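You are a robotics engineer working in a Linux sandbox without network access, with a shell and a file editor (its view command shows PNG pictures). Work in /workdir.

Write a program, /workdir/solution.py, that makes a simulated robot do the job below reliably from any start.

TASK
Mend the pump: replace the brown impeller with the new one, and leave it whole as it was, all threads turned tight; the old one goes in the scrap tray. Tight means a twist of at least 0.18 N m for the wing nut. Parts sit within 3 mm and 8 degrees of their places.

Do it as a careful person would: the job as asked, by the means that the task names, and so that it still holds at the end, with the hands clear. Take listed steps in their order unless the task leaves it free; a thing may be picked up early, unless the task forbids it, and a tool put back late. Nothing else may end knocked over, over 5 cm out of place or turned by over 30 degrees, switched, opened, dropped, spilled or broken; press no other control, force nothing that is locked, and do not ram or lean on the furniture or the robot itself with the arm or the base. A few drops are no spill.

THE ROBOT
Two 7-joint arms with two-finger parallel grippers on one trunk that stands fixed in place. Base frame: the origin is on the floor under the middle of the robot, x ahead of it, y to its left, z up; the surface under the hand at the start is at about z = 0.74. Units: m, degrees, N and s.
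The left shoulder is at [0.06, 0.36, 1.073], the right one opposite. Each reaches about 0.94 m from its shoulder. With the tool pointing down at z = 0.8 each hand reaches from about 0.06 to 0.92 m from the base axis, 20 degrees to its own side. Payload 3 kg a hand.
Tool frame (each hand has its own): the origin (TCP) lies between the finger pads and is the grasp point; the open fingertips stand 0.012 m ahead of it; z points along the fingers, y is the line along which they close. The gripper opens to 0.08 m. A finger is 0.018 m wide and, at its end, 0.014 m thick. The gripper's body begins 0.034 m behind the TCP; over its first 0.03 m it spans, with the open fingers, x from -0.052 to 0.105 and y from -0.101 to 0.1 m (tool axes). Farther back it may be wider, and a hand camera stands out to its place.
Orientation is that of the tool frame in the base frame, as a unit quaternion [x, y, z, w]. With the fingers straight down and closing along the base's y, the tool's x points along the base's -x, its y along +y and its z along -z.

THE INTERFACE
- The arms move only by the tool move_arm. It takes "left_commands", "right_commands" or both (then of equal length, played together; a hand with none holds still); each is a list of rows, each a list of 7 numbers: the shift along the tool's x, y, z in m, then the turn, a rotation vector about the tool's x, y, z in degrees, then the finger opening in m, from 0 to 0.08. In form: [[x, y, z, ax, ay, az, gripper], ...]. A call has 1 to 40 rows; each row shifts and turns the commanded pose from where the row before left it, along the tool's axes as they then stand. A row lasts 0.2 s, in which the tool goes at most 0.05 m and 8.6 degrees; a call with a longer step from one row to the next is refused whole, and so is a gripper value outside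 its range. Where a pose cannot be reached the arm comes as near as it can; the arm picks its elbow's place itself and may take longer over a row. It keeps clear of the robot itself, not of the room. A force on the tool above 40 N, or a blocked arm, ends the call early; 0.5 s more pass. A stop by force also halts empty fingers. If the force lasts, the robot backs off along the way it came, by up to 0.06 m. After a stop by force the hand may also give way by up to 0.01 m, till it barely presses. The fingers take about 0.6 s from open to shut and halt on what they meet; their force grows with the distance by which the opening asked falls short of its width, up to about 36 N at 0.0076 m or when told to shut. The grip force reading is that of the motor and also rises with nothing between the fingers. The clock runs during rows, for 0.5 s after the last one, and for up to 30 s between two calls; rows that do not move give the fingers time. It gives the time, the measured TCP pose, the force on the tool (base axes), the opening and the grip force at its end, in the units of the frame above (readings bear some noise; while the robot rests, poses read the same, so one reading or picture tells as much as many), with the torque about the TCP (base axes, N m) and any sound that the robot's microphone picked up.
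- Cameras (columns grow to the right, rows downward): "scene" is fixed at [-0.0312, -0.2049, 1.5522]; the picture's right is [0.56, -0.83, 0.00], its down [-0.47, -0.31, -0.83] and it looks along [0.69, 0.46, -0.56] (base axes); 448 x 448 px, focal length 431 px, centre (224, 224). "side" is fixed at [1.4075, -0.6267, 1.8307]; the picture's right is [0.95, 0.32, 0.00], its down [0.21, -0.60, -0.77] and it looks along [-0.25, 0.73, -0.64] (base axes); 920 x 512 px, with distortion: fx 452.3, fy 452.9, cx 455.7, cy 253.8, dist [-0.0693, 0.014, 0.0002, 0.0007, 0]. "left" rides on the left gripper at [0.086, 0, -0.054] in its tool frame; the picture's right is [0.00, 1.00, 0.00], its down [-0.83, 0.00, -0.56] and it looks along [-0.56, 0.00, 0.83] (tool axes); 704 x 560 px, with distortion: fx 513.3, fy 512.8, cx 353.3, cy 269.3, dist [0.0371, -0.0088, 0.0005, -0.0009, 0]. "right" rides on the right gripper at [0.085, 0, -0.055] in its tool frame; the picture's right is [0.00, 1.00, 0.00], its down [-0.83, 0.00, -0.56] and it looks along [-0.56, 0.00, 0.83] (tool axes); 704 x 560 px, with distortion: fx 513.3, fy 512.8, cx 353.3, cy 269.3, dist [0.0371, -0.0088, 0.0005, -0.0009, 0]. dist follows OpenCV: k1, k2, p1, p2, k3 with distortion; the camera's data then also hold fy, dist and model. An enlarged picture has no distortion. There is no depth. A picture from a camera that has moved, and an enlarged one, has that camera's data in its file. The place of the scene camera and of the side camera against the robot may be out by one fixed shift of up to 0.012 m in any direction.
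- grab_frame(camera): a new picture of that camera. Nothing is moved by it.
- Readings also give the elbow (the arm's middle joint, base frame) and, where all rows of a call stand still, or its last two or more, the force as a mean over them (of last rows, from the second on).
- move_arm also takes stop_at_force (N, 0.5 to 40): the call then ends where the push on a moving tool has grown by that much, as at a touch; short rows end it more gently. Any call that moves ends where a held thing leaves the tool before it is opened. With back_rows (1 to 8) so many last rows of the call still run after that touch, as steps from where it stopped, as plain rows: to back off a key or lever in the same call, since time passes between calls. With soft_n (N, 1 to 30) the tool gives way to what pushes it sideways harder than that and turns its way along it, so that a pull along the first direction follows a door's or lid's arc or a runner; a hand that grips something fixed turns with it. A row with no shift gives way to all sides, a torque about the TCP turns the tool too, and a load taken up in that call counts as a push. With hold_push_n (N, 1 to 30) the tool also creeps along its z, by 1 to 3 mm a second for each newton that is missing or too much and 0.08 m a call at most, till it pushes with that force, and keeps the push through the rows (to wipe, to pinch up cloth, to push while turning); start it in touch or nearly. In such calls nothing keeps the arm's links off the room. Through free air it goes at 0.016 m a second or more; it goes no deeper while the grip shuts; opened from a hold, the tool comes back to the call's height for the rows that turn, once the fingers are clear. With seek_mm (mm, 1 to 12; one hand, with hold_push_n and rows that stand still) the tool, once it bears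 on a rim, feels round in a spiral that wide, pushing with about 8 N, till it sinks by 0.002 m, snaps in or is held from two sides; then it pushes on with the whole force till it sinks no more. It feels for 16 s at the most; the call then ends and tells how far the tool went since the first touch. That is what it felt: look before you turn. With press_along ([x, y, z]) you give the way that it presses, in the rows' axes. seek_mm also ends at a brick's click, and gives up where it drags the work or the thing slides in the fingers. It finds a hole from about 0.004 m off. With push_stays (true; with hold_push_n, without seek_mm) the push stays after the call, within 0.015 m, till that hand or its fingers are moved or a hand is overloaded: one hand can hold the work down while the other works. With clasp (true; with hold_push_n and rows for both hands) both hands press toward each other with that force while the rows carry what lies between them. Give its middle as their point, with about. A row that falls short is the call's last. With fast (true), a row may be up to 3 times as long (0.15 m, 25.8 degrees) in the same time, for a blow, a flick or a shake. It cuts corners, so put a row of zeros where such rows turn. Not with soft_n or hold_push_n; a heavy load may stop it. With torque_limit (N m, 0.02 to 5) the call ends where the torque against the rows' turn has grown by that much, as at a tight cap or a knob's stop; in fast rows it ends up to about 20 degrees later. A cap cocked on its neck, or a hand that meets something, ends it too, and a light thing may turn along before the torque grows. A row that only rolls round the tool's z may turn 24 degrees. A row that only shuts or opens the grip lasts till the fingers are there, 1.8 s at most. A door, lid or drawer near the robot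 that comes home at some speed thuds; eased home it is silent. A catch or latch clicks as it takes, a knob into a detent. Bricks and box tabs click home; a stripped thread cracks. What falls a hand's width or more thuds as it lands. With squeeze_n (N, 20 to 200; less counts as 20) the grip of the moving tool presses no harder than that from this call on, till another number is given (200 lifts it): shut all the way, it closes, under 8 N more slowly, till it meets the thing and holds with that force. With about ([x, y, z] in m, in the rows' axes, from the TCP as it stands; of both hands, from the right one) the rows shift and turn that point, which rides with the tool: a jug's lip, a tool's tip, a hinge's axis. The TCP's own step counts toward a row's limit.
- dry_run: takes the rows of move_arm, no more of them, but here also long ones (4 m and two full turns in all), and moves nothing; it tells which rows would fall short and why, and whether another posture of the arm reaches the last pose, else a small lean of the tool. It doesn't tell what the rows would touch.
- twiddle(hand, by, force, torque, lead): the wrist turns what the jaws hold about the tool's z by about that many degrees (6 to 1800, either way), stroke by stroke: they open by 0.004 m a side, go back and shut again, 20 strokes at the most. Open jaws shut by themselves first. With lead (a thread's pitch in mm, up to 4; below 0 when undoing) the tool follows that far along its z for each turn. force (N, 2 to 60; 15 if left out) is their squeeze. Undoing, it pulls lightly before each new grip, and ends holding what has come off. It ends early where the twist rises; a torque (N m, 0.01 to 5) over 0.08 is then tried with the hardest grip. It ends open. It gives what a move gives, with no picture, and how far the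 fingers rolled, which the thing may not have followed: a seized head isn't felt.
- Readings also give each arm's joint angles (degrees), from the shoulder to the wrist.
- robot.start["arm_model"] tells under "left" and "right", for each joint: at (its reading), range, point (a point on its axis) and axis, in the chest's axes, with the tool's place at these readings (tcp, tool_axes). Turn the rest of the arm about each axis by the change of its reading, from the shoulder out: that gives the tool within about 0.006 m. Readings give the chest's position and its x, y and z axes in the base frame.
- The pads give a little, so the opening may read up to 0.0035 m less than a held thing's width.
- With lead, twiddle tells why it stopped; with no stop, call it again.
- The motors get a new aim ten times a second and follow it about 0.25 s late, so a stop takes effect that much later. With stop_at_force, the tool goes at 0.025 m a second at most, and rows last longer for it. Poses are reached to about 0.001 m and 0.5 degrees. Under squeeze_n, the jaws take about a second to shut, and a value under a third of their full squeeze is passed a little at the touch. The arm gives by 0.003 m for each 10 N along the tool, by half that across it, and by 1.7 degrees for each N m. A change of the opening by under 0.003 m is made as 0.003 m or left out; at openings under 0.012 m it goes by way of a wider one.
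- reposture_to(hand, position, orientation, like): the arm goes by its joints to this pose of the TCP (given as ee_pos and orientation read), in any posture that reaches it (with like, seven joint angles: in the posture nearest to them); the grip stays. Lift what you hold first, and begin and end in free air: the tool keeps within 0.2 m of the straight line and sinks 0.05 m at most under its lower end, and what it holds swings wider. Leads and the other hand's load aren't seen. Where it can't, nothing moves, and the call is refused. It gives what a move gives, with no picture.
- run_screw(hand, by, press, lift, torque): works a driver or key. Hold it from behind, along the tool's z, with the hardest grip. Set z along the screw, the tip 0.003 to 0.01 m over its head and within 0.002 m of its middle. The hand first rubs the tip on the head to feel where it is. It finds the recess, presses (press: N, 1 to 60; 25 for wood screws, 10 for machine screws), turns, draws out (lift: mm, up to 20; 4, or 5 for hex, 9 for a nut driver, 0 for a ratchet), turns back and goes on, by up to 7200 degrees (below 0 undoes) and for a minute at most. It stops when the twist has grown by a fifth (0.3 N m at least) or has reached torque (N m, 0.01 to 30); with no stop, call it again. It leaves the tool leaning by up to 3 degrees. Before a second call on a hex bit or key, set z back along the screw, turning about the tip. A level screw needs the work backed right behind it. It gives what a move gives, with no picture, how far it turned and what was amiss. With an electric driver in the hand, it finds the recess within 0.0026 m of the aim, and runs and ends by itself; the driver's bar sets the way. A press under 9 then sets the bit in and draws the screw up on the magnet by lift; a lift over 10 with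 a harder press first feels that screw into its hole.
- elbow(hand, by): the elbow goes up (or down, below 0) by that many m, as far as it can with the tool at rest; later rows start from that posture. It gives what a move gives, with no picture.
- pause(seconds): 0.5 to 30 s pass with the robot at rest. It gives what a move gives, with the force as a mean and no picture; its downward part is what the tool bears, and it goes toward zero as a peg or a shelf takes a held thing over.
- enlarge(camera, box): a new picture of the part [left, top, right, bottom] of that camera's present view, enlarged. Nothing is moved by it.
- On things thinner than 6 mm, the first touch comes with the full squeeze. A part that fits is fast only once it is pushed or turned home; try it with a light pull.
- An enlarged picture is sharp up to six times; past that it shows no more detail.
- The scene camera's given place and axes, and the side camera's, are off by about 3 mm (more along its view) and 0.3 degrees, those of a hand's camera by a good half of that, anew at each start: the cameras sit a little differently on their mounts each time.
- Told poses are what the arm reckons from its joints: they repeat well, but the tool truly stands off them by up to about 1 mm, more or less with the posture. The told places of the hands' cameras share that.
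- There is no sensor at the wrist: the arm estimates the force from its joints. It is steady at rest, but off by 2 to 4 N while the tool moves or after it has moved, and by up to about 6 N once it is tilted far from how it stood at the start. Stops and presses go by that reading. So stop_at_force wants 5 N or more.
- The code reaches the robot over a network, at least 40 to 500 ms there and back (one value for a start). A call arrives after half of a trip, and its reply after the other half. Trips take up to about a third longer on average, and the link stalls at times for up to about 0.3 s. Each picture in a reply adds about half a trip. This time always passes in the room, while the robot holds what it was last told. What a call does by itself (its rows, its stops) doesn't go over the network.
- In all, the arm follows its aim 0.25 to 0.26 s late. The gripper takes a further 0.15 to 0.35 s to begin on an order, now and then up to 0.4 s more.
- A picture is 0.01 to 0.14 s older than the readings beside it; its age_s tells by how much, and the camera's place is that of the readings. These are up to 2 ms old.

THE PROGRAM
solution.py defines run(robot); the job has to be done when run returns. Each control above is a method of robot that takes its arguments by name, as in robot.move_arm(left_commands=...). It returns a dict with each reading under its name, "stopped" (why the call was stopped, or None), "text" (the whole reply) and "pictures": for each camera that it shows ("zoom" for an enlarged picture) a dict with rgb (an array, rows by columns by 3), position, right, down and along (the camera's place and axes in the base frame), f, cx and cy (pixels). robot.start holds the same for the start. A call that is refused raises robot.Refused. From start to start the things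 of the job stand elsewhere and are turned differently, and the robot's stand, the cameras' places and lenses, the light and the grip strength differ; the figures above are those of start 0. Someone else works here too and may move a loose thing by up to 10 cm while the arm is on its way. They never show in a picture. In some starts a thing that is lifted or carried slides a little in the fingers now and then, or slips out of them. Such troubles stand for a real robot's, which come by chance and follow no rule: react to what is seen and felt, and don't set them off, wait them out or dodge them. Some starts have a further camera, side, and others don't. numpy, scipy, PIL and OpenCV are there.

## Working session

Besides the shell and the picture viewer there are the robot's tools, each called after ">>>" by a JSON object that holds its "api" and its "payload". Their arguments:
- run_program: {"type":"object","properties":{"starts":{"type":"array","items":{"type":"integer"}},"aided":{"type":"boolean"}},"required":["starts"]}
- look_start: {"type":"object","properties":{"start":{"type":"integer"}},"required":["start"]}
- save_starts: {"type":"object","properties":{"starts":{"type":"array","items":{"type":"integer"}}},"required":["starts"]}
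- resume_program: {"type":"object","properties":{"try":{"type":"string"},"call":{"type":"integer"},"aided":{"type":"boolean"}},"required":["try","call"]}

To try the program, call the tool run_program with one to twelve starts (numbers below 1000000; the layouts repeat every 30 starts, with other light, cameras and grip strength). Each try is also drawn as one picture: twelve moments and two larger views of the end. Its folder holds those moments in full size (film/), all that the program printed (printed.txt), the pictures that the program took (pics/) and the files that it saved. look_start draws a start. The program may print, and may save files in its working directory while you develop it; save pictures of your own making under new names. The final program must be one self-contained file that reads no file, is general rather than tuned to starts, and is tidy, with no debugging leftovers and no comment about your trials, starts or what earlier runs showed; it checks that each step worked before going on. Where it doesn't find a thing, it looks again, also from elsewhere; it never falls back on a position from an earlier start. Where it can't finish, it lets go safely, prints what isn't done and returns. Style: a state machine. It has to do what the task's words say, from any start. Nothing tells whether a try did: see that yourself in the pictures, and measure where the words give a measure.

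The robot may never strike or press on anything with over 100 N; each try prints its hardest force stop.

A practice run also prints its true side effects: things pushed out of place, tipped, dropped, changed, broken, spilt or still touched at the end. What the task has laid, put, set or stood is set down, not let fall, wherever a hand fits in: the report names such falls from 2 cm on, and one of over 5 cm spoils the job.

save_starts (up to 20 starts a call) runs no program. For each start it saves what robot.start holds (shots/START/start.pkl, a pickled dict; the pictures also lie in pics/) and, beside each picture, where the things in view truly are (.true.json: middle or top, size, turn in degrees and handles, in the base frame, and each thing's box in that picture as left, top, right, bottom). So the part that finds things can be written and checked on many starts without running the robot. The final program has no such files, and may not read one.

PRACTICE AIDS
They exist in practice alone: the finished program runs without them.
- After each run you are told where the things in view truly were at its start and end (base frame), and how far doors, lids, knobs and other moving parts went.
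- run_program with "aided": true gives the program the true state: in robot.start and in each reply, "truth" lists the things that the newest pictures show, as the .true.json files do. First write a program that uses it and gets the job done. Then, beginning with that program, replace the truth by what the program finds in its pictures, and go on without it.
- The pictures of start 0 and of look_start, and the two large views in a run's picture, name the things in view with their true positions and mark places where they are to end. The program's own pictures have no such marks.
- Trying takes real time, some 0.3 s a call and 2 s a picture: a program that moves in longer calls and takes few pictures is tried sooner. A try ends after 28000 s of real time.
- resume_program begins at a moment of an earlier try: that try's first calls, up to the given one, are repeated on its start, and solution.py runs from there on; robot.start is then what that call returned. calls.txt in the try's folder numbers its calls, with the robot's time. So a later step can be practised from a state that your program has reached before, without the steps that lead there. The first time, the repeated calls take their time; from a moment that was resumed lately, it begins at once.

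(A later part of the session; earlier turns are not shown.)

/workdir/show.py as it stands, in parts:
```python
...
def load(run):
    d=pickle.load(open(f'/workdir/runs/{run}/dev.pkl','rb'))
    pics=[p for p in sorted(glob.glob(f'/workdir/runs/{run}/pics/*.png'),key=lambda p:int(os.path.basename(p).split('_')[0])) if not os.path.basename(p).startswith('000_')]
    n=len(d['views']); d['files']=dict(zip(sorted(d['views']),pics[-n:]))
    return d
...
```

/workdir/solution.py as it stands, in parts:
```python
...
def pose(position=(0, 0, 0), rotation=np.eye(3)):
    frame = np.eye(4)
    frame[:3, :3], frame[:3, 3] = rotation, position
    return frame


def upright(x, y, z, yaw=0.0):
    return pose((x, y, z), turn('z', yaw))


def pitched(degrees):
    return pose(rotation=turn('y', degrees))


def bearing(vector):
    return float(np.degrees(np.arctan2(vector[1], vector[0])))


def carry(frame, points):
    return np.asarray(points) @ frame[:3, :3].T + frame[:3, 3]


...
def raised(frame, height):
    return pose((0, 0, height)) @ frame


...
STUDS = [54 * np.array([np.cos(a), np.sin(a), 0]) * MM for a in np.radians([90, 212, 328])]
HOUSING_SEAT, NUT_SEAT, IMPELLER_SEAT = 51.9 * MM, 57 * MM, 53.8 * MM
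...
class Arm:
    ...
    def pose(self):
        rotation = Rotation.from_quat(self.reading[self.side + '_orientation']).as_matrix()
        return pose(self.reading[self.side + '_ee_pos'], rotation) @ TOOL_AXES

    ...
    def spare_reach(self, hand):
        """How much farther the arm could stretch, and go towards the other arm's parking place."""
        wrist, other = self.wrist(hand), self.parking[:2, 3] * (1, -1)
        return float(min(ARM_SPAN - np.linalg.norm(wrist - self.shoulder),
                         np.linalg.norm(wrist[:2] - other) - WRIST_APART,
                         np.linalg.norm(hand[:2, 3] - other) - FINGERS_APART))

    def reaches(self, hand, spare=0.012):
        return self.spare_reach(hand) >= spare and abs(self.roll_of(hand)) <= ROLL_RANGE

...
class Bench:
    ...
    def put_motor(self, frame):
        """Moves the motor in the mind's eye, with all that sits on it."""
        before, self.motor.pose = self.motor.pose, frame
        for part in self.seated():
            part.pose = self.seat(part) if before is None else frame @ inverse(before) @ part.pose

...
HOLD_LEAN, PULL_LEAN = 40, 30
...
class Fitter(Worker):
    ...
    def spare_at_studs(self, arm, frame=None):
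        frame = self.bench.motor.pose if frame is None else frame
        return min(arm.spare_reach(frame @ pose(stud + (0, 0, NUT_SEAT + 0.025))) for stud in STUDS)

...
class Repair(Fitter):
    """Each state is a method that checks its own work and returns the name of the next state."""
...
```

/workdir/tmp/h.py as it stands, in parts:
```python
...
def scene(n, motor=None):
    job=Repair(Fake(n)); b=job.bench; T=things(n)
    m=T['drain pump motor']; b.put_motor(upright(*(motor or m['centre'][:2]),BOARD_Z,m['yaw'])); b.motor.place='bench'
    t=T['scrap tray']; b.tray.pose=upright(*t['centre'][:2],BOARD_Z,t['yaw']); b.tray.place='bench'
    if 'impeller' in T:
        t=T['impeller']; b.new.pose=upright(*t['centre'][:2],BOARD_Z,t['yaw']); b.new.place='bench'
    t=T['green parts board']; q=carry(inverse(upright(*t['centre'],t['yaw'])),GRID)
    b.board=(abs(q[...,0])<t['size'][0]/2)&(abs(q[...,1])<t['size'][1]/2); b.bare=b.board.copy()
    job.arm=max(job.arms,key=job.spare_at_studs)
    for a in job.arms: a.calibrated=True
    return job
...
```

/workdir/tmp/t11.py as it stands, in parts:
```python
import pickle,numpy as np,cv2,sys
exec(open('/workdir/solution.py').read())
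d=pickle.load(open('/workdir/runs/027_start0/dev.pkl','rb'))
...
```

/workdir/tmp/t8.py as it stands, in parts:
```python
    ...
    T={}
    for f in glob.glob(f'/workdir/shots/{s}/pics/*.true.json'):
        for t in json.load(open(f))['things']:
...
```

```bash
cd /workdir && cat src/e_bench.py
```

```text
# ---------------------------------------------------------------- what lies on the bench

BOARD_Z, TABLE_Z, TRAY_FLOOR = 0.75, 0.74, 4 * MM
CELL = 0.005
GRID = np.dstack(np.meshgrid(np.arange(0.3, 1.0, CELL), np.arange(-0.6, 0.8, CELL), BOARD_Z, indexing='ij'))

# The gripper's body, its counterweight, its camera and the wrist: least and greatest x, half width, underside.
HAND_BLOCKS = [(-0.025, 0.025, 0.101, 0.034), (0, 0.053, 0.018, 0.04), (-0.106, 0, 0.018, 0.044),
               (-0.08, 0.08, 0.085, 0.105)]

LYING = 55             # degrees of lean from which a part counts as fallen over
APPROACH = 0.09        # how far a leaning hand comes down its fingers' line


@dataclass(eq=False)
class Part:
    """A loose thing: its looks, how it is gripped, and where it is."""

    name: str
    shape: Shape
    colour: str
    period: float                # degrees after which it looks the same
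    grip_height: float = 0.0     # where on its axis the fingers take it when it stands
    grip_yaws: tuple = ()
    opening: float = 0.0
    width: float = 0.0
    side_height: float = 0.0     # where on its axis they take it when it lies
    side_width: float = 0.0
    attitudes: tuple = ()        # how it may rest other than upright
    place: str = 'lost'          # 'pump', 'bench', 'hand', 'tray' or 'lost'
    pose: np.ndarray = None
    grip: np.ndarray = None      # its pose in the hand

    def fits_jaws(self, width):
        return 0.45 * self.width < width < self.width + 0.004

    @property
    def middle(self):
        return carry(self.pose, self.shape.middle)

    @property
    def is_small(self):
        return self.shape.radius < 0.03

    @property
    def doubt(self):
        """The standard deviations of its pose when it is looked at again."""
        return spread(5, 0.8, 0.7, 10) if lean(self.pose) < 1 else spread(5, 4, 8, 10)

    def turned(self, frame, step):
        """The pose at all yaws that look different."""
        return [frame @ upright(0, 0, 0, yaw) for yaw in np.arange(0, self.period, step)]


def resting(shape, tilt, spin, level=0.0):
    """The pose of a shape that is spun about its axis, tilted, and laid down with its middle over the origin."""
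    frame = pitched(tilt) @ upright(0, 0, 0, spin)
    x, y, _ = carry(frame, shape.middle)
    return pose((-x, -y, level - shape.bottom(frame))) @ frame


def cell_of(point):
    cell = np.round((point[:2] - GRID[0, 0, :2]) / CELL).astype(int)
    return tuple(np.clip(cell, 0, np.subtract(GRID.shape[:2], 1)))


def make_nut(number):
    fallen = [resting(NUT, *angles) for angles in ((97, 75), (97, 105), (130, 75), (49, 0), (74, 0))]
    return Part(f'wing nut {number}', NUT, 'brass', 180, grip_height=25 * MM, grip_yaws=(0, 180), opening=0.014,
                width=0.0026, side_height=16.5 * MM, side_width=0.0275, attitudes=tuple(fallen))


def make_impeller(name, colour):
    over_the_edge = [resting(IMPELLER, 20, spin, TABLE_Z - BOARD_Z) for spin in (0, 22, 45, 68)]
    on_its_side = [resting(IMPELLER, tilt, 45) for tilt in (90, 123)]
    yaws = [between + quarter for between in (45, 15, 75) for quarter in (0, 90, 180, 270)]
    return Part(name, IMPELLER, colour, 90, grip_height=26.5 * MM, grip_yaws=tuple(yaws), opening=0.034,
                width=0.015, side_height=22 * MM, side_width=0.015,
                attitudes=(*over_the_edge, *on_its_side))


def make_housing():
    propped_up = product((20, 40, 60), range(0, 360, 20))
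    fallen = ((0, 0), (115, -151), (115, -29), (131, 34), (131, -90), (131, 137), (143, 80), (90, 90), (180, 0))
    return Part('housing', HOUSING, 'pale', 360, grip_height=54 * MM, grip_yaws=(90, 210, 330, 30, 150, 270),
                opening=0.048, width=0.028,
                attitudes=tuple(resting(HOUSING, *angles) for angles in (*propped_up, *fallen)))


class Bench:
    """The parts, and a map of where the board was last seen bare."""

    def __init__(self):
        self.motor = Part('motor', MOTOR, 'pale', 360)
        self.tray = Part('scrap tray', TRAY, 'red', 90)
        self.housing = make_housing()
        self.nuts = [make_nut(number) for number in (1, 2, 3)]
        self.old, self.new = make_impeller('brown impeller', 'brown'), make_impeller('new impeller', 'pale')
        self.parts = [self.motor, self.tray, self.housing, self.old, self.new, *self.nuts]
        for part in (self.housing, self.old, *self.nuts):
            part.place = 'pump'
        self.bare = np.zeros(GRID.shape[:2], bool)
        self.board = np.zeros(GRID.shape[:2], bool)

    def seat(self, part):
        """The pose in which the part belongs on the motor."""
        if part in self.nuts:
            return self.motor.pose @ pose(STUDS[self.nuts.index(part)] + (0, 0, NUT_SEAT))
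        return self.motor.pose @ pose((0, 0, HOUSING_SEAT if part is self.housing else IMPELLER_SEAT))

    def seated(self):
        return [part for part in self.parts if part.place == 'pump']

    def put_motor(self, frame):
        """Moves the motor in the mind's eye, with all that sits on it."""
        before, self.motor.pose = self.motor.pose, frame
        for part in self.seated():
            part.pose = self.seat(part) if before is None else frame @ inverse(before) @ part.pose

    def place_of(self, part):
        """What the pose of a part that was seen or set down says about its place."""
        if part is self.old:
            inside = carry(inverse(self.tray.pose), part.middle)
            return 'tray' if abs(inside[:2]).max() < 0.04 and inside[2] < 0.025 else 'bench'
        if part is self.housing:
            away = gap(part.pose, self.seat(part))
            return 'pump' if np.linalg.norm(away[:3]) < 0.003 and np.linalg.norm(away[3:]) < 0.05 else 'bench'
        return 'bench'

    def from_pump(self, part):
        return float(np.linalg.norm((part.middle - self.motor.middle)[:2]))

    def others(self, *but):
        """The known parts as things that hide others."""
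        return [(part.shape, part.pose, -0.2 * MM) for part in self.parts
                if part.pose is not None and part.place != 'lost' and part not in but]

    def around(self, part):
        """The things that may hide this part. The tray doesn't hide what lies in it."""
        if part is self.motor:
            return self.others(part, *self.seated())
        return self.others(part, self.tray) if part.is_small else self.others(part)

    def survey(self, view):
        """Enters into the map what the picture shows of the board."""
        green, inside = view.sample(view.colours['green'], GRID)
        clear = inside & ~view.sample(view.covered(self.others(), 6), GRID)[0]
        slant = np.linalg.norm(GRID - view.eye, axis=-1) / (view.eye[2] - BOARD_Z)
        clear &= slant < np.where(green, 2.2, 1.4)    # at a slant, the board's sheen may hide its green
        self.bare[clear] = green[clear]
        self.board |= cv2.morphologyEx((clear & green).astype(np.uint8), cv2.MORPH_OPEN, np.ones((5, 5))) > 0

    def board_outline(self, margin=0.0):
        """The cells within `margin` of the board."""
        mask = np.zeros(GRID.shape[:2], np.uint8)
        cells = np.argwhere(self.board)[:, ::-1].astype(np.int32)
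        if len(cells):
            middle, size, angle = cv2.minAreaRect(cells)
            corners = cv2.boxPoints((middle, tuple(np.maximum(np.add(size, 2 * margin / CELL), 1)), angle))
            cv2.fillConvexPoly(mask, np.round(corners).astype(np.int32), 1)
        return mask > 0

    def back_edge(self):
        return GRID[self.board_outline()][:, 0].max(initial=0.0)

    def evidence(self, view, part):
        """Plus one half where the picture has the part's colour, minus where not, 0 where known things explain it."""
        others = self.around(part)
        alike = [other for other in others if other[0] is NUT] if part.shape is NUT else others
        coloured = view.colours[part.colour]
        explained = np.where(coloured, view.covered(alike, 2), view.covered(others, 0))
        return np.where(explained, 0, coloured - 0.5).astype(np.float32)

    def seeds(self, view, part, shape, evidence):
        """The places on and by the board where the picture has most of the part's colour."""
        values, inside = view.sample(cv2.blur(np.float32(evidence > 0), (5, 5)), GRID + shape.middle * 0.7)
        values = values * inside
        if not part.is_small:
            values = values * self.board_outline(0.01)
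        size = 0.4 * shape.radius / CELL
        blob = cv2.GaussianBlur(values, (0, 0), size) - cv2.GaussianBlur(values, (0, 0), 2.5 * size)
        peaks = (blob >= cv2.dilate(blob, np.ones((2 * int(size) + 3,) * 2))) & (blob > 0.05)
        peaks &= self.board_outline(0.15 if part.is_small else 0.01) & (GRID[..., 0] < self.back_edge() + 0.02)
        return list(GRID[peaks][np.argsort(-blob[peaks])[:4 if part.is_small else 2]])

    def on_flange(self, view, seeds, shape):
        """The places on the pump's flange that look the same as the seeds."""
        if self.motor.pose is None or not seeds:
            return []
        level = BOARD_Z + NUT_SEAT
        places = view.on_level(view.project(seeds + shape.middle * 0.7), level + 0.7 * shape.middle[2])
        return [np.r_[place[:2], level] for place in places
                if np.linalg.norm(place[:2] - self.motor.pose[:2, 3]) < 0.065]

    def obstacles(self, *but):
        """Points on the known parts, and on the leaflet that leans back behind the board."""
        sideways, height = np.mgrid[-0.6:0.8:0.01, 0:0.27:0.01].reshape(2, -1)
        points = [np.c_[self.back_edge() + 0.02 + 0.7 * height, sideways, TABLE_Z + height]]
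        if self.motor not in but:
            points.append(carry(self.motor.pose, MOTOR_BODY.points))
        return np.vstack(points + [carry(frame, shape.points) for shape, frame, _ in self.others(*but)])

    def room(self, part):
        """For each cell, the distance to the nearest other thing or to the end of the bare board."""
        overhang = 0.0 if part.is_small else 0.02
        free = (self.bare | ~self.board_outline(-0.01)) & self.board_outline(overhang)
        for other in self.parts:
            if other.place in ('bench', 'pump') and other is not part:
                cells = (carry(other.pose, other.shape.points)[:, 1::-1] - GRID[0, 0, 1::-1]) / CELL
                hull = cv2.convexHull(np.round(cells).astype(np.int32))
                free &= cv2.fillConvexPoly(np.zeros(free.shape, np.uint8), hull, 1) == 0
        return cv2.distanceTransform(free.astype(np.uint8), cv2.DIST_L2, 5) * CELL


def clearance(hand, opening, obstacles):
    """The least distance of the hand from the obstacles and the board, as it comes down its fingers' line."""
    x, y, z = carry(inverse(hand), obstacles).T
    fingers = [(-0.012, 0.012, opening / 2 + 0.026, 0.008), (-0.009, 0.009, opening / 2 + 0.015, -0.012)]
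    least = np.inf
    for x0, x1, half, bottom in HAND_BLOCKS + fingers:
        gaps = np.maximum([np.maximum(x0 - x, x - x1), abs(y) - half, bottom - z], 0)
        least = min(least, np.linalg.norm(gaps, axis=0).min())
    corners = [(x, y, bottom) for x0, x1, half, bottom in HAND_BLOCKS for x in (x0, x1) for y in (-half, half)]
    return float(min(least, carry(hand, corners)[:, 2].min() - BOARD_Z))


def room_for(arm, hand, opening, obstacles):
    """The clearance of a hand that may lean far, and of its wrist; below zero if the arm doesn't reach."""
    if not arm.reaches(hand, 0.02) or not arm.reaches(hand @ pose((0, 0, APPROACH)), 0.02):
        return -1.0
    wrist = arm.wrist(hand)
    at_wrist = min(np.linalg.norm(obstacles - wrist, axis=1).min(), wrist[2] - BOARD_Z) - WRIST_RADIUS
    return min(clearance(hand, opening, obstacles), at_wrist)
```

```bash
cd /workdir && cat src/f_see.py | head -420
```

```text
# ---------------------------------------------------------------- looking and handling

WIDE = 0.044           # an opening that goes round a small part however it lies, or round an ear of the housing
TIPS, PAD = 0.0124, 0.009    # how far the fingertips stand ahead of the hand, and half their width
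# The fingertips' height over a part's underside, and the least share of the part that is between them.
ON_THE_GROUND, BY_THE_TOP = ((0, 0.3), (5.5 * MM, 0.3)), (13 * MM, 0.14)
RIGHTINGS = ((180, -26, 50), (0, 43, -30))    # the hand's yaw, and its pitch to take a part and to stand it up


def is_sure(guess, score=0.6, overlap=0.4):
    return guess is not None and guess.score > score and guess.overlap > overlap and guess.support > 20


def on_tiptoe(point, yaw, pitch):
    """The pose of a leaning hand whose fingertips stand to both sides of `point`."""
    return upright(*point, yaw) @ pitched(pitch) @ pose((-np.sign(pitch) * PAD, 0, TIPS))


def levelled(frame, least=4.0):
    """The pose without a lean that is too small to be real."""
    return upright(*frame[:3, 3], heading(frame)) if lean(frame) < least else frame


class Worker:
    """Finds, picks up and sets down the parts with either arm."""

    def __init__(self, robot):
        self.left, self.right = Arm(robot, 'left'), Arm(robot, 'right')
        self.arm = self.left
        self.bench = Bench()
        self.home = None
        self.setbacks = 0

    # -- getting about

    def other(self, arm):
        return self.right if arm is self.left else self.left

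    @property
    def arms(self):
        """The working arm, then the helping one."""
        return self.arm, self.other(self.arm)

    def safe_height(self, arm):
        tops = [shape.top(frame) for shape, frame, _ in self.bench.others(arm.load)]
        hang = max(arm.aim[2, 3] - arm.load.shape.bottom(arm.aim @ arm.load.grip), 0.025) if arm.load else TIPS
        return max(tops, default=BOARD_Z + 0.12) + 0.02 + hang

    def travel(self, arm, goal):
        self.park(self.other(arm))
        arm.travel(goal, self.safe_height(arm))

    def park(self, arm):
        if distance(arm.parking, arm.aim) > 0.02:
            arm.travel(arm.parking, BOARD_Z + 0.25)

    def look(self, arm):
        view = arm.look()
        if arm.load:
            arm.load.pose = view.hand @ arm.load.grip
        self.bench.survey(view)
        return view

    def look_down_on(self, arm, point, height, roll=0.0):
        """A picture with `point` in its middle, taken with the hand at least `height` above it."""
        height = max(height, self.safe_height(arm) - point[2])
        back = max(0.0, (height + 0.055) * np.tan(np.radians(29)) - 0.085)
        hand = upright(*point, arm.middle_yaw(point) + roll) @ pose((-back, 0, height))
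        self.travel(arm, arm.within_reach(hand))
        return self.look(arm)

    def nearer_arm(self, point):
        return self.arm if self.arm.spare_reach(pose(point)) > -0.05 else self.other(self.arm)

    # -- finding

    def spot(self, view, part):
        """Looks for a loose part anywhere in the picture."""
        bench = self.bench
        shape = PUMP if part is bench.motor and bench.housing.place == 'pump' else part.shape
        others, evidence = bench.around(part), bench.evidence(view, part)
        seeds = bench.seeds(view, part, shape, evidence)
        if part.is_small:
            seeds += bench.on_flange(view, seeds, shape)
        step, sigma, tries = (15, spread(10, 2, 1, 15), 3) if part.is_small else (8, spread(20, 2, 0.3, 10), 6)
        guess = locate(view, shape, evidence, [part.turned(pose(seed), step) for seed in seeds], sigma, others, tries)
        if part.attitudes and not is_sure(guess, 0.8 if part.is_small else 0.68):
            groups = [[upright(*seed, way) @ attitude for attitude in part.attitudes for way in range(0, 360, 20)]
                      for seed in seeds]
            leaning = locate(view, shape, evidence, groups, spread(10, 6, 12, 15), others, 3 * tries + 1)
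            if leaning and (not guess or leaning.score > guess.score + 0.05):
                guess = leaning
        if part is bench.housing and not is_sure(guess, 0.55, 0.25):
            guess = self.spot_on_studs(view)
        shown('spot ' + part.name, view, guess)  # dev
        return guess if is_sure(guess, 0.45 if part is bench.tray else 0.5, 0.25 if part.attitudes else 0.35) else None

    def spot_on_studs(self, view):
        """Looks for the housing on top of the motor, where its colour doesn't tell it apart."""
        housing, offsets = self.bench.housing, (-0.01, 0, 0.01)
        frames = [self.bench.seat(housing) @ upright(x, y, z, yaw)
                  for x, y, z, yaw in product(offsets, offsets, (0.004, STUD_TOP - HOUSING_SEAT), (-15, 0, 15))]
        guess = best_fit(view, HOUSING, frames, spread(10, 10, 6, 15), (((8, 5, 3), 5), ((3, 2, 1), 1)), ())
        guess.overlap = colour_share(view, guess, housing.colour, ())
        return guess

    def found(self, part, frame):
        bench = self.bench
        if part is bench.motor:
            if self.home is not None:
                moves = np.linalg.norm(carry(frame, STUDS) - carry(part.pose, STUDS), axis=1)
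                if moves.min() > 0.02:  # carried off by someone, not turned about a stud by the hand
                    self.home = frame @ inverse(part.pose) @ self.home
            bench.put_motor(frame)
        elif part is bench.tray:
            part.pose = upright(*frame[:2, 3], BOARD_Z, heading(frame))
        else:
            part.pose = levelled(frame, 4 if part.is_small else 1.5)
        part.place = bench.place_of(part)

    def search_views(self, near):
        """The arms with their pictures: round the point `near` first, then all along the bench."""
        if near is not None:
            arm = self.nearer_arm(near)
            for roll in (30, -60, 120, -140):
                yield arm, self.look_down_on(arm, (*near[:2], BOARD_Z), 0.24, roll)
        for arm in self.arms:
            side = np.sign(arm.shoulder[1])
            for x, y, height in ((0.42, 0.26, 0.43), (0.42, -0.02, 0.43), (0.6, 0.0, 0.3), (0.6, 0.22, 0.3),
                                 (0.6, 0.44, 0.3), (0.38, 0.36, 0.28), (0.38, 0.1, 0.28)):
                self.travel(arm, upright(x, side * y, BOARD_Z + height))
                yield arm, self.look(arm)

    def search(self, part):
        """Finds a part that is not where it was."""
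        part.place = 'lost'
        for _, view in self.search_views(part.pose[:3, 3]):
            guess = self.spot(view, part)
            if guess and part.is_small:
                guess = self.size_up(part, carry(guess.pose, part.shape.middle))
            if guess:
                return self.found(part, guess.pose)
        raise Trouble(f'the {part.name} is nowhere to be seen')

    def size_up(self, part, point):
        """Measures from three sides a part that rests near `point`, anyhow and on anything."""
        arm = self.nearer_arm(point)
        views = [self.look_down_on(arm, point, 0.1 if part.is_small else 0.16, roll) for roll in (115, 0, -115)]
        guesses = []
        for view in views:
            rough = self.spot(view, part)
            if rough:
                ray = carry(rough.pose, part.shape.middle) - view.eye
                for level in (TABLE_Z, BOARD_Z, BOARD_Z + 0.005, part.shape.bottom(rough.pose)):
                    slid = pose(ray / ray[2] * (level - part.shape.bottom(rough.pose))) @ rough.pose
                    guesses.append(Guess(part.shape, slid, spread(5, 5, 10, 10)))
                    fit(guesses[-1:], views, (5, 3, 2, 1, 0.6), self.bench.around(part))
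        best = max(guesses, key=lambda guess: guess.support, default=None)
        shown('size up ' + part.name, views[-1], best)  # dev
        return best if best and best.score > (0.5 if arm.calibrated else 0.35) else None

    def refit(self, views, part):
        """The part's pose adjusted to the pictures, if it still is about where it was."""
        others = self.bench.around(part)
        guess = Guess(part.shape, part.pose, part.doubt)
        fit([guess], views, (3, 2, 1, 0.6) if part.is_small else (5, 3, 2, 1), others)
        guess.overlap = colour_share(views[-1], guess, part.colour, others)
        shown('refit ' + part.name, views[-1], guess)  # dev
        return guess if is_sure(guess, 0.5 if part is self.bench.tray else 0.6, 0.3) else None

    def sight(self, view, part):
        """Measures a loose part anew. If the picture doesn't show it, searches for it and returns False."""
        guess = self.refit([view], part) or self.spot(view, part)
        if guess is None:
            self.search(part)
        else:
            self.found(part, guess.pose)
        return guess is not None

    def fit_pump(self, view):
        """Adjusts the pump's pose to the picture. False if it isn't about where it was."""
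        bench = self.bench
        closed = bench.housing.place == 'pump'
        others = bench.others(bench.motor, *[part for part in bench.seated() if closed and part not in bench.nuts])
        level = upright(*bench.motor.pose[:2, 3], BOARD_Z, heading(bench.motor.pose))
        whole = Guess(PUMP if closed else MOTOR, bench.motor.pose, spread(5, 1, 0.2, 4), level)
        fit([whole], [view], (4, 2, 1, 0.6), others)
        shown('pump', view, whole)  # dev
        if whole.score < 0.5 or whole.support < 60:
            return False
        bench.put_motor(whole.pose)
        if closed:
            motor = Guess(MOTOR, whole.pose, spread(0.5, 0.05, 0.03, 0.5))
            housing = Guess(HOUSING, bench.seat(bench.housing), spread(0.5, 0.05, 0.03, 0.5))
            fit([motor, housing], [view], (1, 0.6), others)
            bench.put_motor(motor.pose)
            bench.housing.pose = housing.pose
        return True

    def sight_pump(self, view):
        """Measures the pump anew. If it is gone from its place, finds it and gives up the step."""
        motor, before = self.bench.motor, self.bench.motor.pose
        if self.fit_pump(view):
            return
        guess = self.spot(view, motor)
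        if guess:
            self.found(motor, guess.pose)
        if not guess or not self.fit_pump(view):
            self.search(motor)
        elif distance(motor.pose, before) < 0.02:
            return
        raise Trouble('the pump was not where it had been')

    def calibrate_camera(self, arm, part, shape):
        """Finds how the camera sits on its mount from pictures of one thing with the wrist rolled round."""
        bench = self.bench
        height = max(shape.top(part.pose) + 0.06, self.safe_height(arm))
        place = arm.within_reach(upright(*part.pose[:2, 3], height))
        views = []
        for roll in (135, 45, -45, -135):
            self.travel(arm, place @ upright(0, 0, 0, arm.middle_yaw(place[:3, 3]) + roll))
            views.append(self.look(arm))
        others = bench.others(part, bench.housing, bench.old) if shape is PUMP else bench.around(part)
        if lean(part.pose) < 1 and part.pose[2, 3] < BOARD_Z + 0.02:
            level = TABLE_Z if part.pose[2, 3] < (TABLE_Z + BOARD_Z) / 2 else BOARD_Z
            prior = upright(*part.pose[:2, 3], level, heading(part.pose))
            guess = Guess(shape, part.pose, spread(10, 0.3, 0.3, 8), prior)
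        else:
            guess = Guess(shape, part.pose, spread(10, 4, 8, 8))
        mount = Guess(None, arm.correction, spread(2.5, 2.5, 0.2, 0.2), np.eye(4))
        fit([guess], views, (10, 7, 5, 3, 2, 1, 0.7), others, mount)
        shown('calibrate', views[1], guess); note('mount', arm.side, where(mount.pose), np.degrees(gap(mount.pose, np.eye(4))[3:]).round(2))  # dev
        if guess.score < 0.5:
            self.search(part)
            raise Trouble(f'the {part.name} could not be measured')
        arm.correction, arm.calibrated = mount.pose, True
        self.found(part, guess.pose)

    def sight_load(self, arm, view=None):
        """Measures how the part sits between the fingers. False if it can't be made out there."""
        part = arm.load
        if view is None and part.is_small:
            view = arm.look(carry(arm.pose @ part.grip, part.shape.middle), 1.3 * part.shape.radius)
        view = view or self.look(arm)
        seen = view.from_hand()
        sigma = np.r_[np.array([2, 0.6, 1.2]) * MM, np.radians([1.5, 5, 1.5 if part.shape is NUT else 5])]
        guess = Guess(part.shape, part.grip, sigma)
        fit([guess], [seen], (2, 1, 0.6, 0.4) if part.is_small else (4, 2, 1, 0.6))
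        if guess.score < 0.7:
            for pitch, slide in ((-24, 0), (-12, 0), (12, 0), (24, 0), (0, 3), (0, -3), (0, -8), (0, -14)):
                other = Guess(part.shape, raised(pitched(pitch), slide * MM) @ part.grip, 2.5 * sigma)
                fit([other], [seen], (6, 4, 2, 1, 0.6))
                guess = other if other.score > guess.score + 0.04 else guess
        shown('load ' + part.name, seen, guess); note('  grip moved', (gap(guess.pose, part.grip)[:3] * 1000).round(2), np.degrees(gap(guess.pose, part.grip)[3:]).round(1))  # dev
        if guess.score > 0.45:
            part.grip = guess.pose
        part.pose = view.hand @ part.grip
        return guess.score > 0.45

    # -- picking up

    def grasp_for(self, arm, part, frame=None, goals=()):
        """The best pose of the hand on the standing part that also serves at one of the goals, or None."""
        frame = levelled(part.pose if frame is None else frame)
        if lean(frame) > LYING:
            return None
        obstacles = self.bench.obstacles(part)
        best, best_merit = None, -np.inf
        for rank, yaw in enumerate(part.grip_yaws):
            grip = upright(0, 0, part.grip_height, yaw)
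            hand = frame @ grip
            if arm.reaches(hand) and (not goals or any(arm.reaches(goal @ grip) for goal in goals)):
                room = 0.02 if part.place == 'pump' else clearance(hand, part.opening, obstacles)
                twist = abs(arm.roll_of(hand) + 20 * np.sign(arm.middle_roll))
                merit = min(room, 0.02) - 0.0004 * rank - 0.00002 * twist
                if room > 0.003 and merit > best_merit:
                    best, best_merit = hand, merit
        return best

    def hover(self, arm, part, goals=()):
        """Brings the open hand over the part, wherever that now is. Returns the grasp."""
        for _ in range(6):
            grasp = self.grasp_for(arm, part, goals=goals)
            if grasp is None:
                raise Trouble(f'the {arm.side} hand cannot get at the {part.name}')
            grip = inverse(part.pose) @ grasp
            arm.opening = part.opening
            self.travel(arm, grasp @ pose((0, 0, 0.07)))
            view, before = self.look(arm), part.pose
            if part.place == 'pump':
                self.sight_pump(view)
                return part.pose @ grip
            if self.sight(view, part) and distance(part.pose, before) < 0.008 and (
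                    np.linalg.norm(gap(part.pose, before)[3:]) < 0.2):
                arm.go(part.pose @ grip @ pose((0, 0, 0.028)))
                close = arm.look(part.middle, 1.4 * part.shape.radius) if part.is_small else self.look(arm)
                guess = self.refit([view, close], part)
                if guess and self.refit([close], part):
                    self.found(part, guess.pose)
                    return part.pose @ grip
        raise Trouble(f'the {part.name} does not keep still')

    def grasp(self, arm, part, goals=()):
        """Shuts the fingers on the part where it is."""
        self.shut_on(arm, part, levelled(self.hover(arm, part, goals)))

    def shut_on(self, arm, part, grasp):
        above = grasp @ pose((0, 0, 0.016))
        arm.line(above, 0.02).rest(2).run()
        arm.settle(above)
        if arm.lower(0.016) > 0.003:
            raise Trouble(f'the fingers met something beside the {part.name}')
        arm.jaws(0).rest(2).run()
        note('grasp', part.name, arm.width, arm.force)  # dev
        if not part.fits_jaws(arm.width):
            raise Trouble(f'the fingers missed the {part.name}')
        part.grip = inverse(arm.pose) @ part.pose
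        part.grip[1, 3] = 0

    def take(self, arm, part):
        arm.load, arm.least_width, part.place = part, 0.45 * min(arm.width, 0.015), 'hand'

    def pick(self, arm, part, goals=()):
        if not arm.calibrated:
            self.calibrate_camera(arm, part, part.shape)
        self.grasp(arm, part, goals)
        self.take(arm, part)
        arm.line(raised(arm.aim, 0.035), 0.012).rest(2).run()

    # -- setting down

    def places_for(self, part, wish):
        """Places on the bare board with room for the part, those with the least `wish(points)` first."""
        need = part.shape.radius + (0.018 if part.is_small else 0.008)
        room = self.bench.room(part)[::2, ::2]
        cells = GRID[::2, ::2][room >= need]
        cost = wish(cells) - 1.5 * np.minimum(room[room >= need] - need, 0.02)
        cost += 2 * np.maximum(np.linalg.norm(cells[:, :2] - self.arm.shoulder[:2], axis=1) - 0.7, 0)
        return cells[np.argsort(cost)]

    def aside(self, part):
        """A wish for places near the pump that leave room to work on it and on the other parts."""
        bench = self.bench

        def too_near(cells, point, enough):
            return np.maximum(enough - np.linalg.norm(cells[:, :2] - point[:2], axis=1), 0)

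        def wish(cells):
            cost = 0.5 * np.linalg.norm(cells[:, :2] - bench.motor.pose[:2, 3], axis=1)
            cost += 3 * too_near(cells, bench.motor.middle, 0.19)
            if part is bench.housing:
                return cost + sum(too_near(cells, other.middle, 0.17) for other in (bench.new, bench.tray)
                                  if other.place == 'bench')
            if bench.old.place == bench.housing.place == 'pump':
                for kept in self.places_for(bench.housing, self.aside(bench.housing))[:1]:
                    cost += 6 * too_near(cells, kept, 0.11)
            return cost
        return wish

    def drop_pose(self, arm, part, point, obstacles, enough=0.012):
        """The pose in which this arm can stand the part on `point`, or None."""
        best, best_merit = None, -np.inf
        for roll in range(-120, 121, 30):
            frame = upright(*point, arm.middle_yaw(point) + roll + heading(part.grip))
            hand = frame @ inverse(part.grip)
            if arm.reaches(hand, 0.015):
                room = clearance(hand, part.opening, obstacles)
                merit = min(room, 0.03) - 0.00005 * abs(wrap(heading(hand) - heading(arm.aim)))
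                if room >= enough and merit > best_merit:
                    best, best_merit = frame, merit
        return best

    def spare_place(self, arm, part, taker):
        """A pose on the bare board in which `arm` can stand the part and `taker` can pick it up."""
        obstacles = self.bench.obstacles(part)
        for enough in (0.012, 0.004):
            for point in self.places_for(part, self.aside(part)):
                if min(arm.spare_reach(pose(point)), taker.spare_reach(pose(point))) > 0.022:
                    frame = self.drop_pose(arm, part, point, obstacles, enough)
                    if frame is not None and self.grasp_for(taker, part, frame) is not None:
                        return frame
        self.bench.bare |= self.bench.board    # what was in the way may be gone: each place gets a new look
        raise Trouble(f'there is no room for the {part.name}')

    def put_aside(self, arm, taker=None):
        """Stands the part on the bare board."""
        part = arm.load
        for _ in range(5):
            frame = self.spare_place(arm, part, taker or arm)
            self.travel(arm, raised(frame @ inverse(part.grip), 0.04))
            view = self.look(arm)
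            if self.bench.room(part)[cell_of(frame[:3, 3])] > part.shape.radius:
                self.sight_load(arm, None if part.is_small else view)
                if self.set_down(arm, frame):
                    return
            self.bench.bare[np.linalg.norm(GRID - frame[:3, 3], axis=-1) < part.shape.radius] = False
        raise Trouble(f'the {part.name} could not be set down')

    def set_down(self, arm, frame):
        """Lowers the part into `frame` and lets go, unless it twice meets something on the way."""
        part = arm.load
        for _ in range(2):
            hand = frame @ inverse(part.grip)
            if lean(hand) > 4 and clearance(hand, part.opening, self.bench.obstacles(part, self.bench.tray)) < 0.003:
                hand = upright(*hand[:3, 3], heading(hand))
            arm.go(raised(hand, 0.03))
            short = arm.touch_down(hand, 0.8 * MM)
            note('set down', part.name, 'short', round(short * 1000, 1), arm.force, arm.width, where(frame))  # dev
            if short < 0.007 or self.sight_load(arm) and part.pose[2, 3] - frame[2, 3] < 0.007:
                self.let_go(arm, part.opening, frame)
                return True
        arm.line(raised(arm.aim, 0.04)).rest(1).run()
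        return False

    def let_go(self, arm, opening, frame):
        part, arm.load = arm.load, None
        self.found(part, frame)
        arm.jaws(opening).rest(1).line(raised(arm.aim, 0.045), 0.02).run()
```

```bash
cd /workdir && ls; ls shots | tr '\n' ' '; cat src/z_dev.py; cat src/0_head.py
```

```text
build.py
dev_parts.py
devv.py
ed.py
lg.sh
lib0.py
lib1.py
mont.py
ortho.py
pics
runs
shots
show.py
sm.sh
solution.py
src
src_bak_0955
start0
tmp
0 1 10 11 12 13 14 15 16 17 18 19 2 3 4 5 6 7 8 9 

# ---- development only
import pickle, base64, sys, time, json
DEV = dict(robot=None, calls=0, n=0, log=None, time=0, truth=[])
def note(*a):
    line = '%5.0f #%d ' % (DEV['time'], DEV['calls']) + ' '.join(str(x) for x in a)
    if DEV['log']: DEV['log'].write(line + '\n'); DEV['log'].flush()
    else: print(line)
def where(f): return '(%.1f %.1f %.1f) y%.1f t%.1f' % (*(f[:3, 3] * 1000), heading(f), lean(f))
def shown(tag, view, guess):
    note(tag, *(['none'] if guess is None else [where(guess.pose), 's%.2f o%.2f n%d' % (guess.score, guess.overlap, guess.support)]), 'v%d' % DEV['n'])
    if guess is not None and DEV['log']:
        p = view.edges_of(guess.shape, guess.pose)[0]
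        DEV.setdefault('fits', []).append((DEV['n'], tag, view.project(carry(guess.pose, p)).astype(np.float32)))
class Proxy:
    def __init__(s, robot): s.__dict__['r'] = robot
    def __getattr__(s, k):
        v = getattr(s.r, k)
        if k in ('start', 'Refused') or not callable(v): return v
        def call(**kw):
            r = v(**kw); DEV['calls'] += 1; DEV['time'] = r.get('time', DEV['time'])
            if r.get('truth'): DEV['truth'] = r['truth']
            for l in r['text'].split('\n'):
                if any(w in l for w in ('sound', 'thud', 'click', 'crack', 'heard')): note('SOUND', l[:150])
            return r
        return call
_look = Arm.look
def look_dev(self, at=None, radius=0.0):
    v = _look(self, at, radius); DEV['n'] += 1
    if DEV['log']:
        DEV.setdefault('views', {})[DEV['n']] = dict(call=DEV['calls'], side=self.side, told=v.told, camera=v.camera, hand=v.hand, focal=v.focal, centre=v.centre, dist=v.dist, width=self.width, tint=v.tint, truth=DEV['truth'], zoom=at is not None)
    return v
Arm.look = look_dev
SHAPES = dict(MOTOR=MOTOR, HOUSING=HOUSING, NUT=NUT, IMPELLER=IMPELLER, TRAY=TRAY)
def plain(job):
    P = job.bench.parts; ix = lambda p: None if p is None else P.index(p)
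    return dict(parts=[(p.pose, p.place, p.grip) for p in P], bare=np.packbits(job.bench.bare), board=np.packbits(job.bench.board), main=job.arm.side, home=job.home, task=job.task, tight=[ix(p) for p in job.tight],
                arms={a.side: dict(reading={k: v for k, v in a.reading.items() if k not in ('pictures', 'truth', 'arm_model')}, mount=a.mount, correction=a.correction, calibrated=a.calibrated, tint=a.tint, aim=a.aim, opening=a.opening, load=ix(a.load), least_width=a.least_width, shoulder=a.shoulder, middle_roll=a.middle_roll, lens={**a.lens, 'rgb': None}) for a in (job.left, job.right)})
def restore(robot, d):
    job = Repair.__new__(Repair); job.bench = Bench(); P = job.bench.parts
    for p, v in zip(P, d['parts']): p.pose, p.place, p.grip = v
    for k in ('bare', 'board'): setattr(job.bench, k, np.unpackbits(d[k])[:job.bench.bare.size].reshape(job.bench.bare.shape) > 0)
    for side, v in d['arms'].items():
        a = Arm.__new__(Arm); a.__dict__.update(v, robot=robot, side=side, queue=[], load=None if v['load'] is None else P[v['load']]); a.lens['rgb'] = np.zeros((560, 704, 3), np.uint8); setattr(job, side, a)
    job.arm = getattr(job, d['main']); job.home = d['home']; job.tight = {P[i] for i in d['tight']}; job.setbacks = 0; job.task = d['task']; job.errors = (Trouble, robot.Refused)
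    return job
def dump():
    if DEV['log']: pickle.dump({k: DEV.get(k) for k in ('views', 'fits', 'ckpt')}, open('dev.pkl', 'wb'))
class Enough(BaseException): pass
def entered(job, state):
    note('=====', state)
    DEV.setdefault('ckpt', {})[DEV['calls']] = (state, plain(job)); dump()
    if state == STOP_AT: raise Enough()
def run(robot):
    DEV['log'] = open('log.txt', 'w'); px = Proxy(robot)
    import builtins
    globals()['print'] = lambda *a: (builtins.print(*a), note('PRINT', *a))
    try:
        if RESUME:
            DEV['calls'], state, d = pickle.loads(base64.b64decode(RESUME)); job = restore(px, d)
            EXTRA(job, state)
        else: EXTRA(Repair(px), 'survey')
    except Enough: pass
    finally: dump()
def EXTRA(job, state): job.work(state)
"""Mends the drain pump: wing nuts off, housing off, impellers changed, housing on, wing nuts tight.

The parts are found by their colours in the pictures of the hands' cameras and measured by fitting
models of their edges. One arm does the work; the other holds the motor down while the old impeller
is pulled, and passes on what lies out of reach. `Repair`, at the end, is the state machine.
"""
```

```bash
cd /workdir && cat > tmp/reachmap.py <<'EOF'
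import sys, pickle, json, glob, numpy as np
sys.path.insert(0,'/workdir')
src=open('/workdir/solution.py').read()
G={}; exec(compile(src,'sol','exec'),G); globals().update(G)
class R:
    class Refused(Exception): pass
def best(job, frame):
    arm, helper = job.arms
    hub, apart = carry(frame, (0, 0, IMPELLER_SEAT+0.029)), bearing(helper.shoulder - arm.shoulder)
    out=[]
    for stud, veer, skew in product(STUDS, range(-45, 46, 15), (0, -20, 20)):
        foot = carry(frame, stud + (0, 0, HOUSING_SEAT + 0.015))
        outward = bearing(foot - hub) + veer
        hold = upright(*foot, outward + 180) @ pitched(-HOLD_LEAN)
        grasp = upright(*hub, outward + skew) @ pitched(-PULL_LEAN)
        spare = min(arm.spare_reach(raised(grasp, 0.03)), helper.spare_reach(hold))
        if arm.reaches(grasp,-1) and helper.reaches(hold,-1):
            out.append((spare, arm.spare_reach(raised(grasp, 0.03)), helper.spare_reach(hold), veer, skew))
    return max(out) if out else None
for s in range(20):
    r=R(); r.start=pickle.load(open(f'shots/{s}/start.pkl','rb'))
    job=Repair(r)
    T={}
    for f in glob.glob(f'shots/{s}/pics/*.true.json')+glob.glob(f'shots/{s}/*.true.json'):
        d=json.load(open(f))
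        for t in (d if isinstance(d,list) else d.get('things',d)):
            T.setdefault(t['name'],t)
    m=T.get('drain pump motor')
    if not m: print(s,list(T)); continue
    yaw=m.get('turn',m.get('turned',m.get('turn_deg')))
    fr=upright(*m['middle'][:2],0.75,yaw)@pose((0,-0.0035,0))
    job.bench.put_motor(fr)
    job.arm=max(job.arms,key=job.spare_at_studs)
    b=T.get('green parts board',{})
    print(s, job.arm.side, np.round(fr[:2,3],3), yaw, 'studs %.3f'%job.spare_at_studs(job.arm), np.round(best(job,fr),3), 'board',b.get('middle'),b.get('size'),'new',T.get('impeller',{}).get('middle'), np.round(job.left.shoulder,3))
EOF
python3 tmp/reachmap.py
```

```text
Traceback (most recent call last):
  File "/workdir/tmp/reachmap.py", line 31, in <module>
    fr=upright(*m['middle'][:2],0.75,yaw)@pose((0,-0.0035,0))
                ~^^^^^^^^^^
KeyError: 'middle'
```

```bash
cd /workdir && ls shots/16 shots/16/pics; python3 -c "
import json,glob
for f in glob.glob('shots/16/**/*.true.json',recursive=True): print(f, json.dumps(json.load(open(f)))[:1500])"
```

```text
shots/16:
pics
start.pkl

shots/16/pics:
000_left.json
000_left.png
000_left.true.json
000_right.json
000_right.png
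000_right.true.json
000_scene.json
000_scene.png
000_scene.true.json
000_side.json
000_side.png
000_side.true.json
shots/16/pics/000_side.true.json {"time_s": 0.0, "things": [{"name": "drain pump motor", "centre": [0.712, 0.336, 0.784], "size": [0.15, 0.118, 0.069], "yaw": -79.0, "tilt": 0, "foot_top_z": [0.75, 0.819], "box": [306, 260, 368, 309]}, {"name": "impeller", "centre": [0.713, 0.045, 0.762], "size": [0.042, 0.042, 0.025], "yaw": -88.0, "tilt": 0, "foot_top_z": [0.75, 0.775], "box": [320, 338, 346, 355]}, {"name": "pump housing", "centre": [0.711, 0.336, 0.832], "size": [0.112, 0.121, 0.061], "yaw": -79.0, "tilt": 0, "foot_top_z": [0.802, 0.863], "box": [307, 243, 364, 282]}, {"name": "wing nut", "centre": [0.761, 0.346, 0.817], "size": [0.029, 0.014, 0.021], "yaw": -79.0, "tilt": 0, "foot_top_z": [0.807, 0.828], "box": [357, 256, 362, 268]}, {"name": "wing nut", "centre": [0.671, 0.375, 0.817], "size": [0.029, 0.014, 0.021], "yaw": -79.0, "tilt": 0, "foot_top_z": [0.807, 0.828], "box": [315, 255, 320, 262]}, {"name": "wing nut", "centre": [0.689, 0.285, 0.817], "size": [0.029, 0.014, 0.021], "yaw": -79.0, "tilt": 0, "foot_top_z": [0.807, 0.828], "box": [321, 267, 328, 279]}, {"name": "scrap tray", "top": [0.771, -0.055, 0.754], "size": [0.1, 0.1], "yaw": -89.0}, {"name": "scrap tray", "centre": [0.771, -0.055, 0.761], "size": [0.11, 0.11, 0.022], "yaw": -89.0, "tilt": 0, "foot_top_z": [0.75, 0.772], "box": [331, 349, 403, 395]}, {"name": "green parts board", "centre": [0.725, 0.234, 0.745], "size": [0.78, 0.3, 0.01], "yaw": -89.0, "tilt": 0, "foot_top_z": [0.74, 0.75], "box": [236, 253, 444, 425]}]}
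shots/16/pics/000_scene.true.json {"time_s": 0.0, "things": [{"name": "drain pump motor", "centre": [0.712, 0.336, 0.784], "size": [0.15, 0.118, 0.069], "yaw": -79.0, "tilt": 0, "foot_top_z": [0.75, 0.819], "box": [176, 190, 208, 206]}, {"name": "impeller", "centre": [0.713, 0.045, 0.762], "size": [0.042, 0.042, 0.025], "yaw": -88.0, "tilt": 0, "foot_top_z": [0.75, 0.775], "box": [246, 201, 255, 207]}, {"name": "pump housing", "centre": [0.711, 0.336, 0.832], "size": [0.112, 0.121, 0.061], "yaw": -79.0, "tilt": 0, "foot_top_z": [0.802, 0.863], "box": [178, 178, 203, 197]}, {"name": "wing nut", "centre": [0.761, 0.346, 0.817], "size": [0.029, 0.014, 0.021], "yaw": -79.0, "tilt": 0, "foot_top_z": [0.807, 0.828]}, {"name": "wing nut", "centre": [0.671, 0.375, 0.817], "size": [0.029, 0.014, 0.021], "yaw": -79.0, "tilt": 0, "foot_top_z": [0.807, 0.828]}, {"name": "wing nut", "centre": [0.689, 0.285, 0.817], "size": [0.029, 0.014, 0.021], "yaw": -79.0, "tilt": 0, "foot_top_z": [0.807, 0.828]}, {"name": "scrap tray", "top": [0.771, -0.055, 0.754], "size": [0.1, 0.1], "yaw": -89.0}, {"name": "scrap tray", "centre": [0.771, -0.055, 0.761], "size": [0.11, 0.11, 0.022], "yaw": -89.0, "tilt": 0, "foot_top_z": [0.75, 0.772], "box": [260, 190, 284, 210]}, {"name": "green parts board", "centre": [0.725, 0.234, 0.745], "size": [0.78, 0.3, 0.01], "yaw": -89.0, "tilt": 0, "foot_top_z": [0.74, 0.75], "box": [126, 173, 293, 234]}]}
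shots/16/pics/000_right.true.json {"time_s": 0.0, "things": [{"name": "drain pump motor", "centre": [0.712, 0.336, 0.784], "size": [0.15, 0.118, 0.069], "yaw": -79.0, "tilt": 0, "foot_top_z": [0.75, 0.819], "box": [641, 244, 722, 358]}, {"name": "impeller", "centre": [0.713, 0.045, 0.762], "size": [0.042, 0.042, 0.025], "yaw": -88.0, "tilt": 0, "foot_top_z": [0.75, 0.775], "box": [362, 276, 414, 325]}, {"name": "pump housing", "centre": [0.711, 0.336, 0.832], "size": [0.112, 0.121, 0.061], "yaw": -79.0, "tilt": 0, "foot_top_z": [0.802, 0.863], "box": [708, 308, 722, 336]}, {"name": "wing nut", "centre": [0.761, 0.346, 0.817], "size": [0.029, 0.014, 0.021], "yaw": -79.0, "tilt": 0, "foot_top_z": [0.807, 0.828]}, {"name": "wing nut", "centre": [0.671, 0.375, 0.817], "size": [0.029, 0.014, 0.021], "yaw": -79.0, "tilt": 0, "foot_top_z": [0.807, 0.828]}, {"name": "wing nut", "centre": [0.689, 0.285, 0.817], "size": [0.029, 0.014, 0.021], "yaw": -79.0, "tilt": 0, "foot_top_z": [0.807, 0.828]}, {"name": "scrap tray", "top": [0.771, -0.055, 0.754], "size": [0.1, 0.1], "yaw": -89.0}, {"name": "scrap tray", "centre": [0.771, -0.055, 0.761], "size": [0.11, 0.11, 0.022], "yaw": -89.0, "tilt": 0, "foot_top_z": [0.75, 0.772], "box": [197, 301, 337, 410]}, {"name": "green parts board", "centre": [0.725, 0.234, 0.745], "size": [0.78, 0.3, 0.01], "yaw": -89.0, "tilt": 0, "foot_top_z": [0.74, 0.75], "box": [99, 129, 723, 431]}]}
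shots/16/pics/000_left.true.json {"time_s": 0.0, "things": [{"name": "drain pump motor", "centre": [0.712, 0.336, 0.784], "size": [0.15, 0.118, 0.069], "yaw": -79.0, "tilt": 0, "foot_top_z": [0.75, 0.819], "box": [139, 278, 318, 423]}, {"name": "impeller", "centre": [0.713, 0.045, 0.762], "size": [0.042, 0.042, 0.025], "yaw": -88.0, "tilt": 0, "foot_top_z": [0.75, 0.775]}, {"name": "pump housing", "centre": [0.711, 0.336, 0.832], "size": [0.112, 0.121, 0.061], "yaw": -79.0, "tilt": 0, "foot_top_z": [0.802, 0.863], "box": [151, 326, 276, 433]}, {"name": "wing nut", "centre": [0.761, 0.346, 0.817], "size": [0.029, 0.014, 0.021], "yaw": -79.0, "tilt": 0, "foot_top_z": [0.807, 0.828], "box": [222, 407, 252, 431]}, {"name": "wing nut", "centre": [0.671, 0.375, 0.817], "size": [0.029, 0.014, 0.021], "yaw": -79.0, "tilt": 0, "foot_top_z": [0.807, 0.828], "box": [240, 336, 274, 361]}, {"name": "wing nut", "centre": [0.689, 0.285, 0.817], "size": [0.029, 0.014, 0.021], "yaw": -79.0, "tilt": 0, "foot_top_z": [0.807, 0.828], "box": [139, 351, 173, 377]}, {"name": "scrap tray", "top": [0.771, -0.055, 0.754], "size": [0.1, 0.1], "yaw": -89.0}, {"name": "scrap tray", "centre": [0.771, -0.055, 0.761], "size": [0.11, 0.11, 0.022], "yaw": -89.0, "tilt": 0, "foot_top_z": [0.75, 0.772]}, {"name": "green parts board", "centre": [0.725, 0.234, 0.745], "size": [0.78, 0.3, 0.01], "yaw": -89.0, "tilt": 0, "foot_top_z": [0.74, 0.75], "box": [-18, 202, 544, 442]}]}
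```

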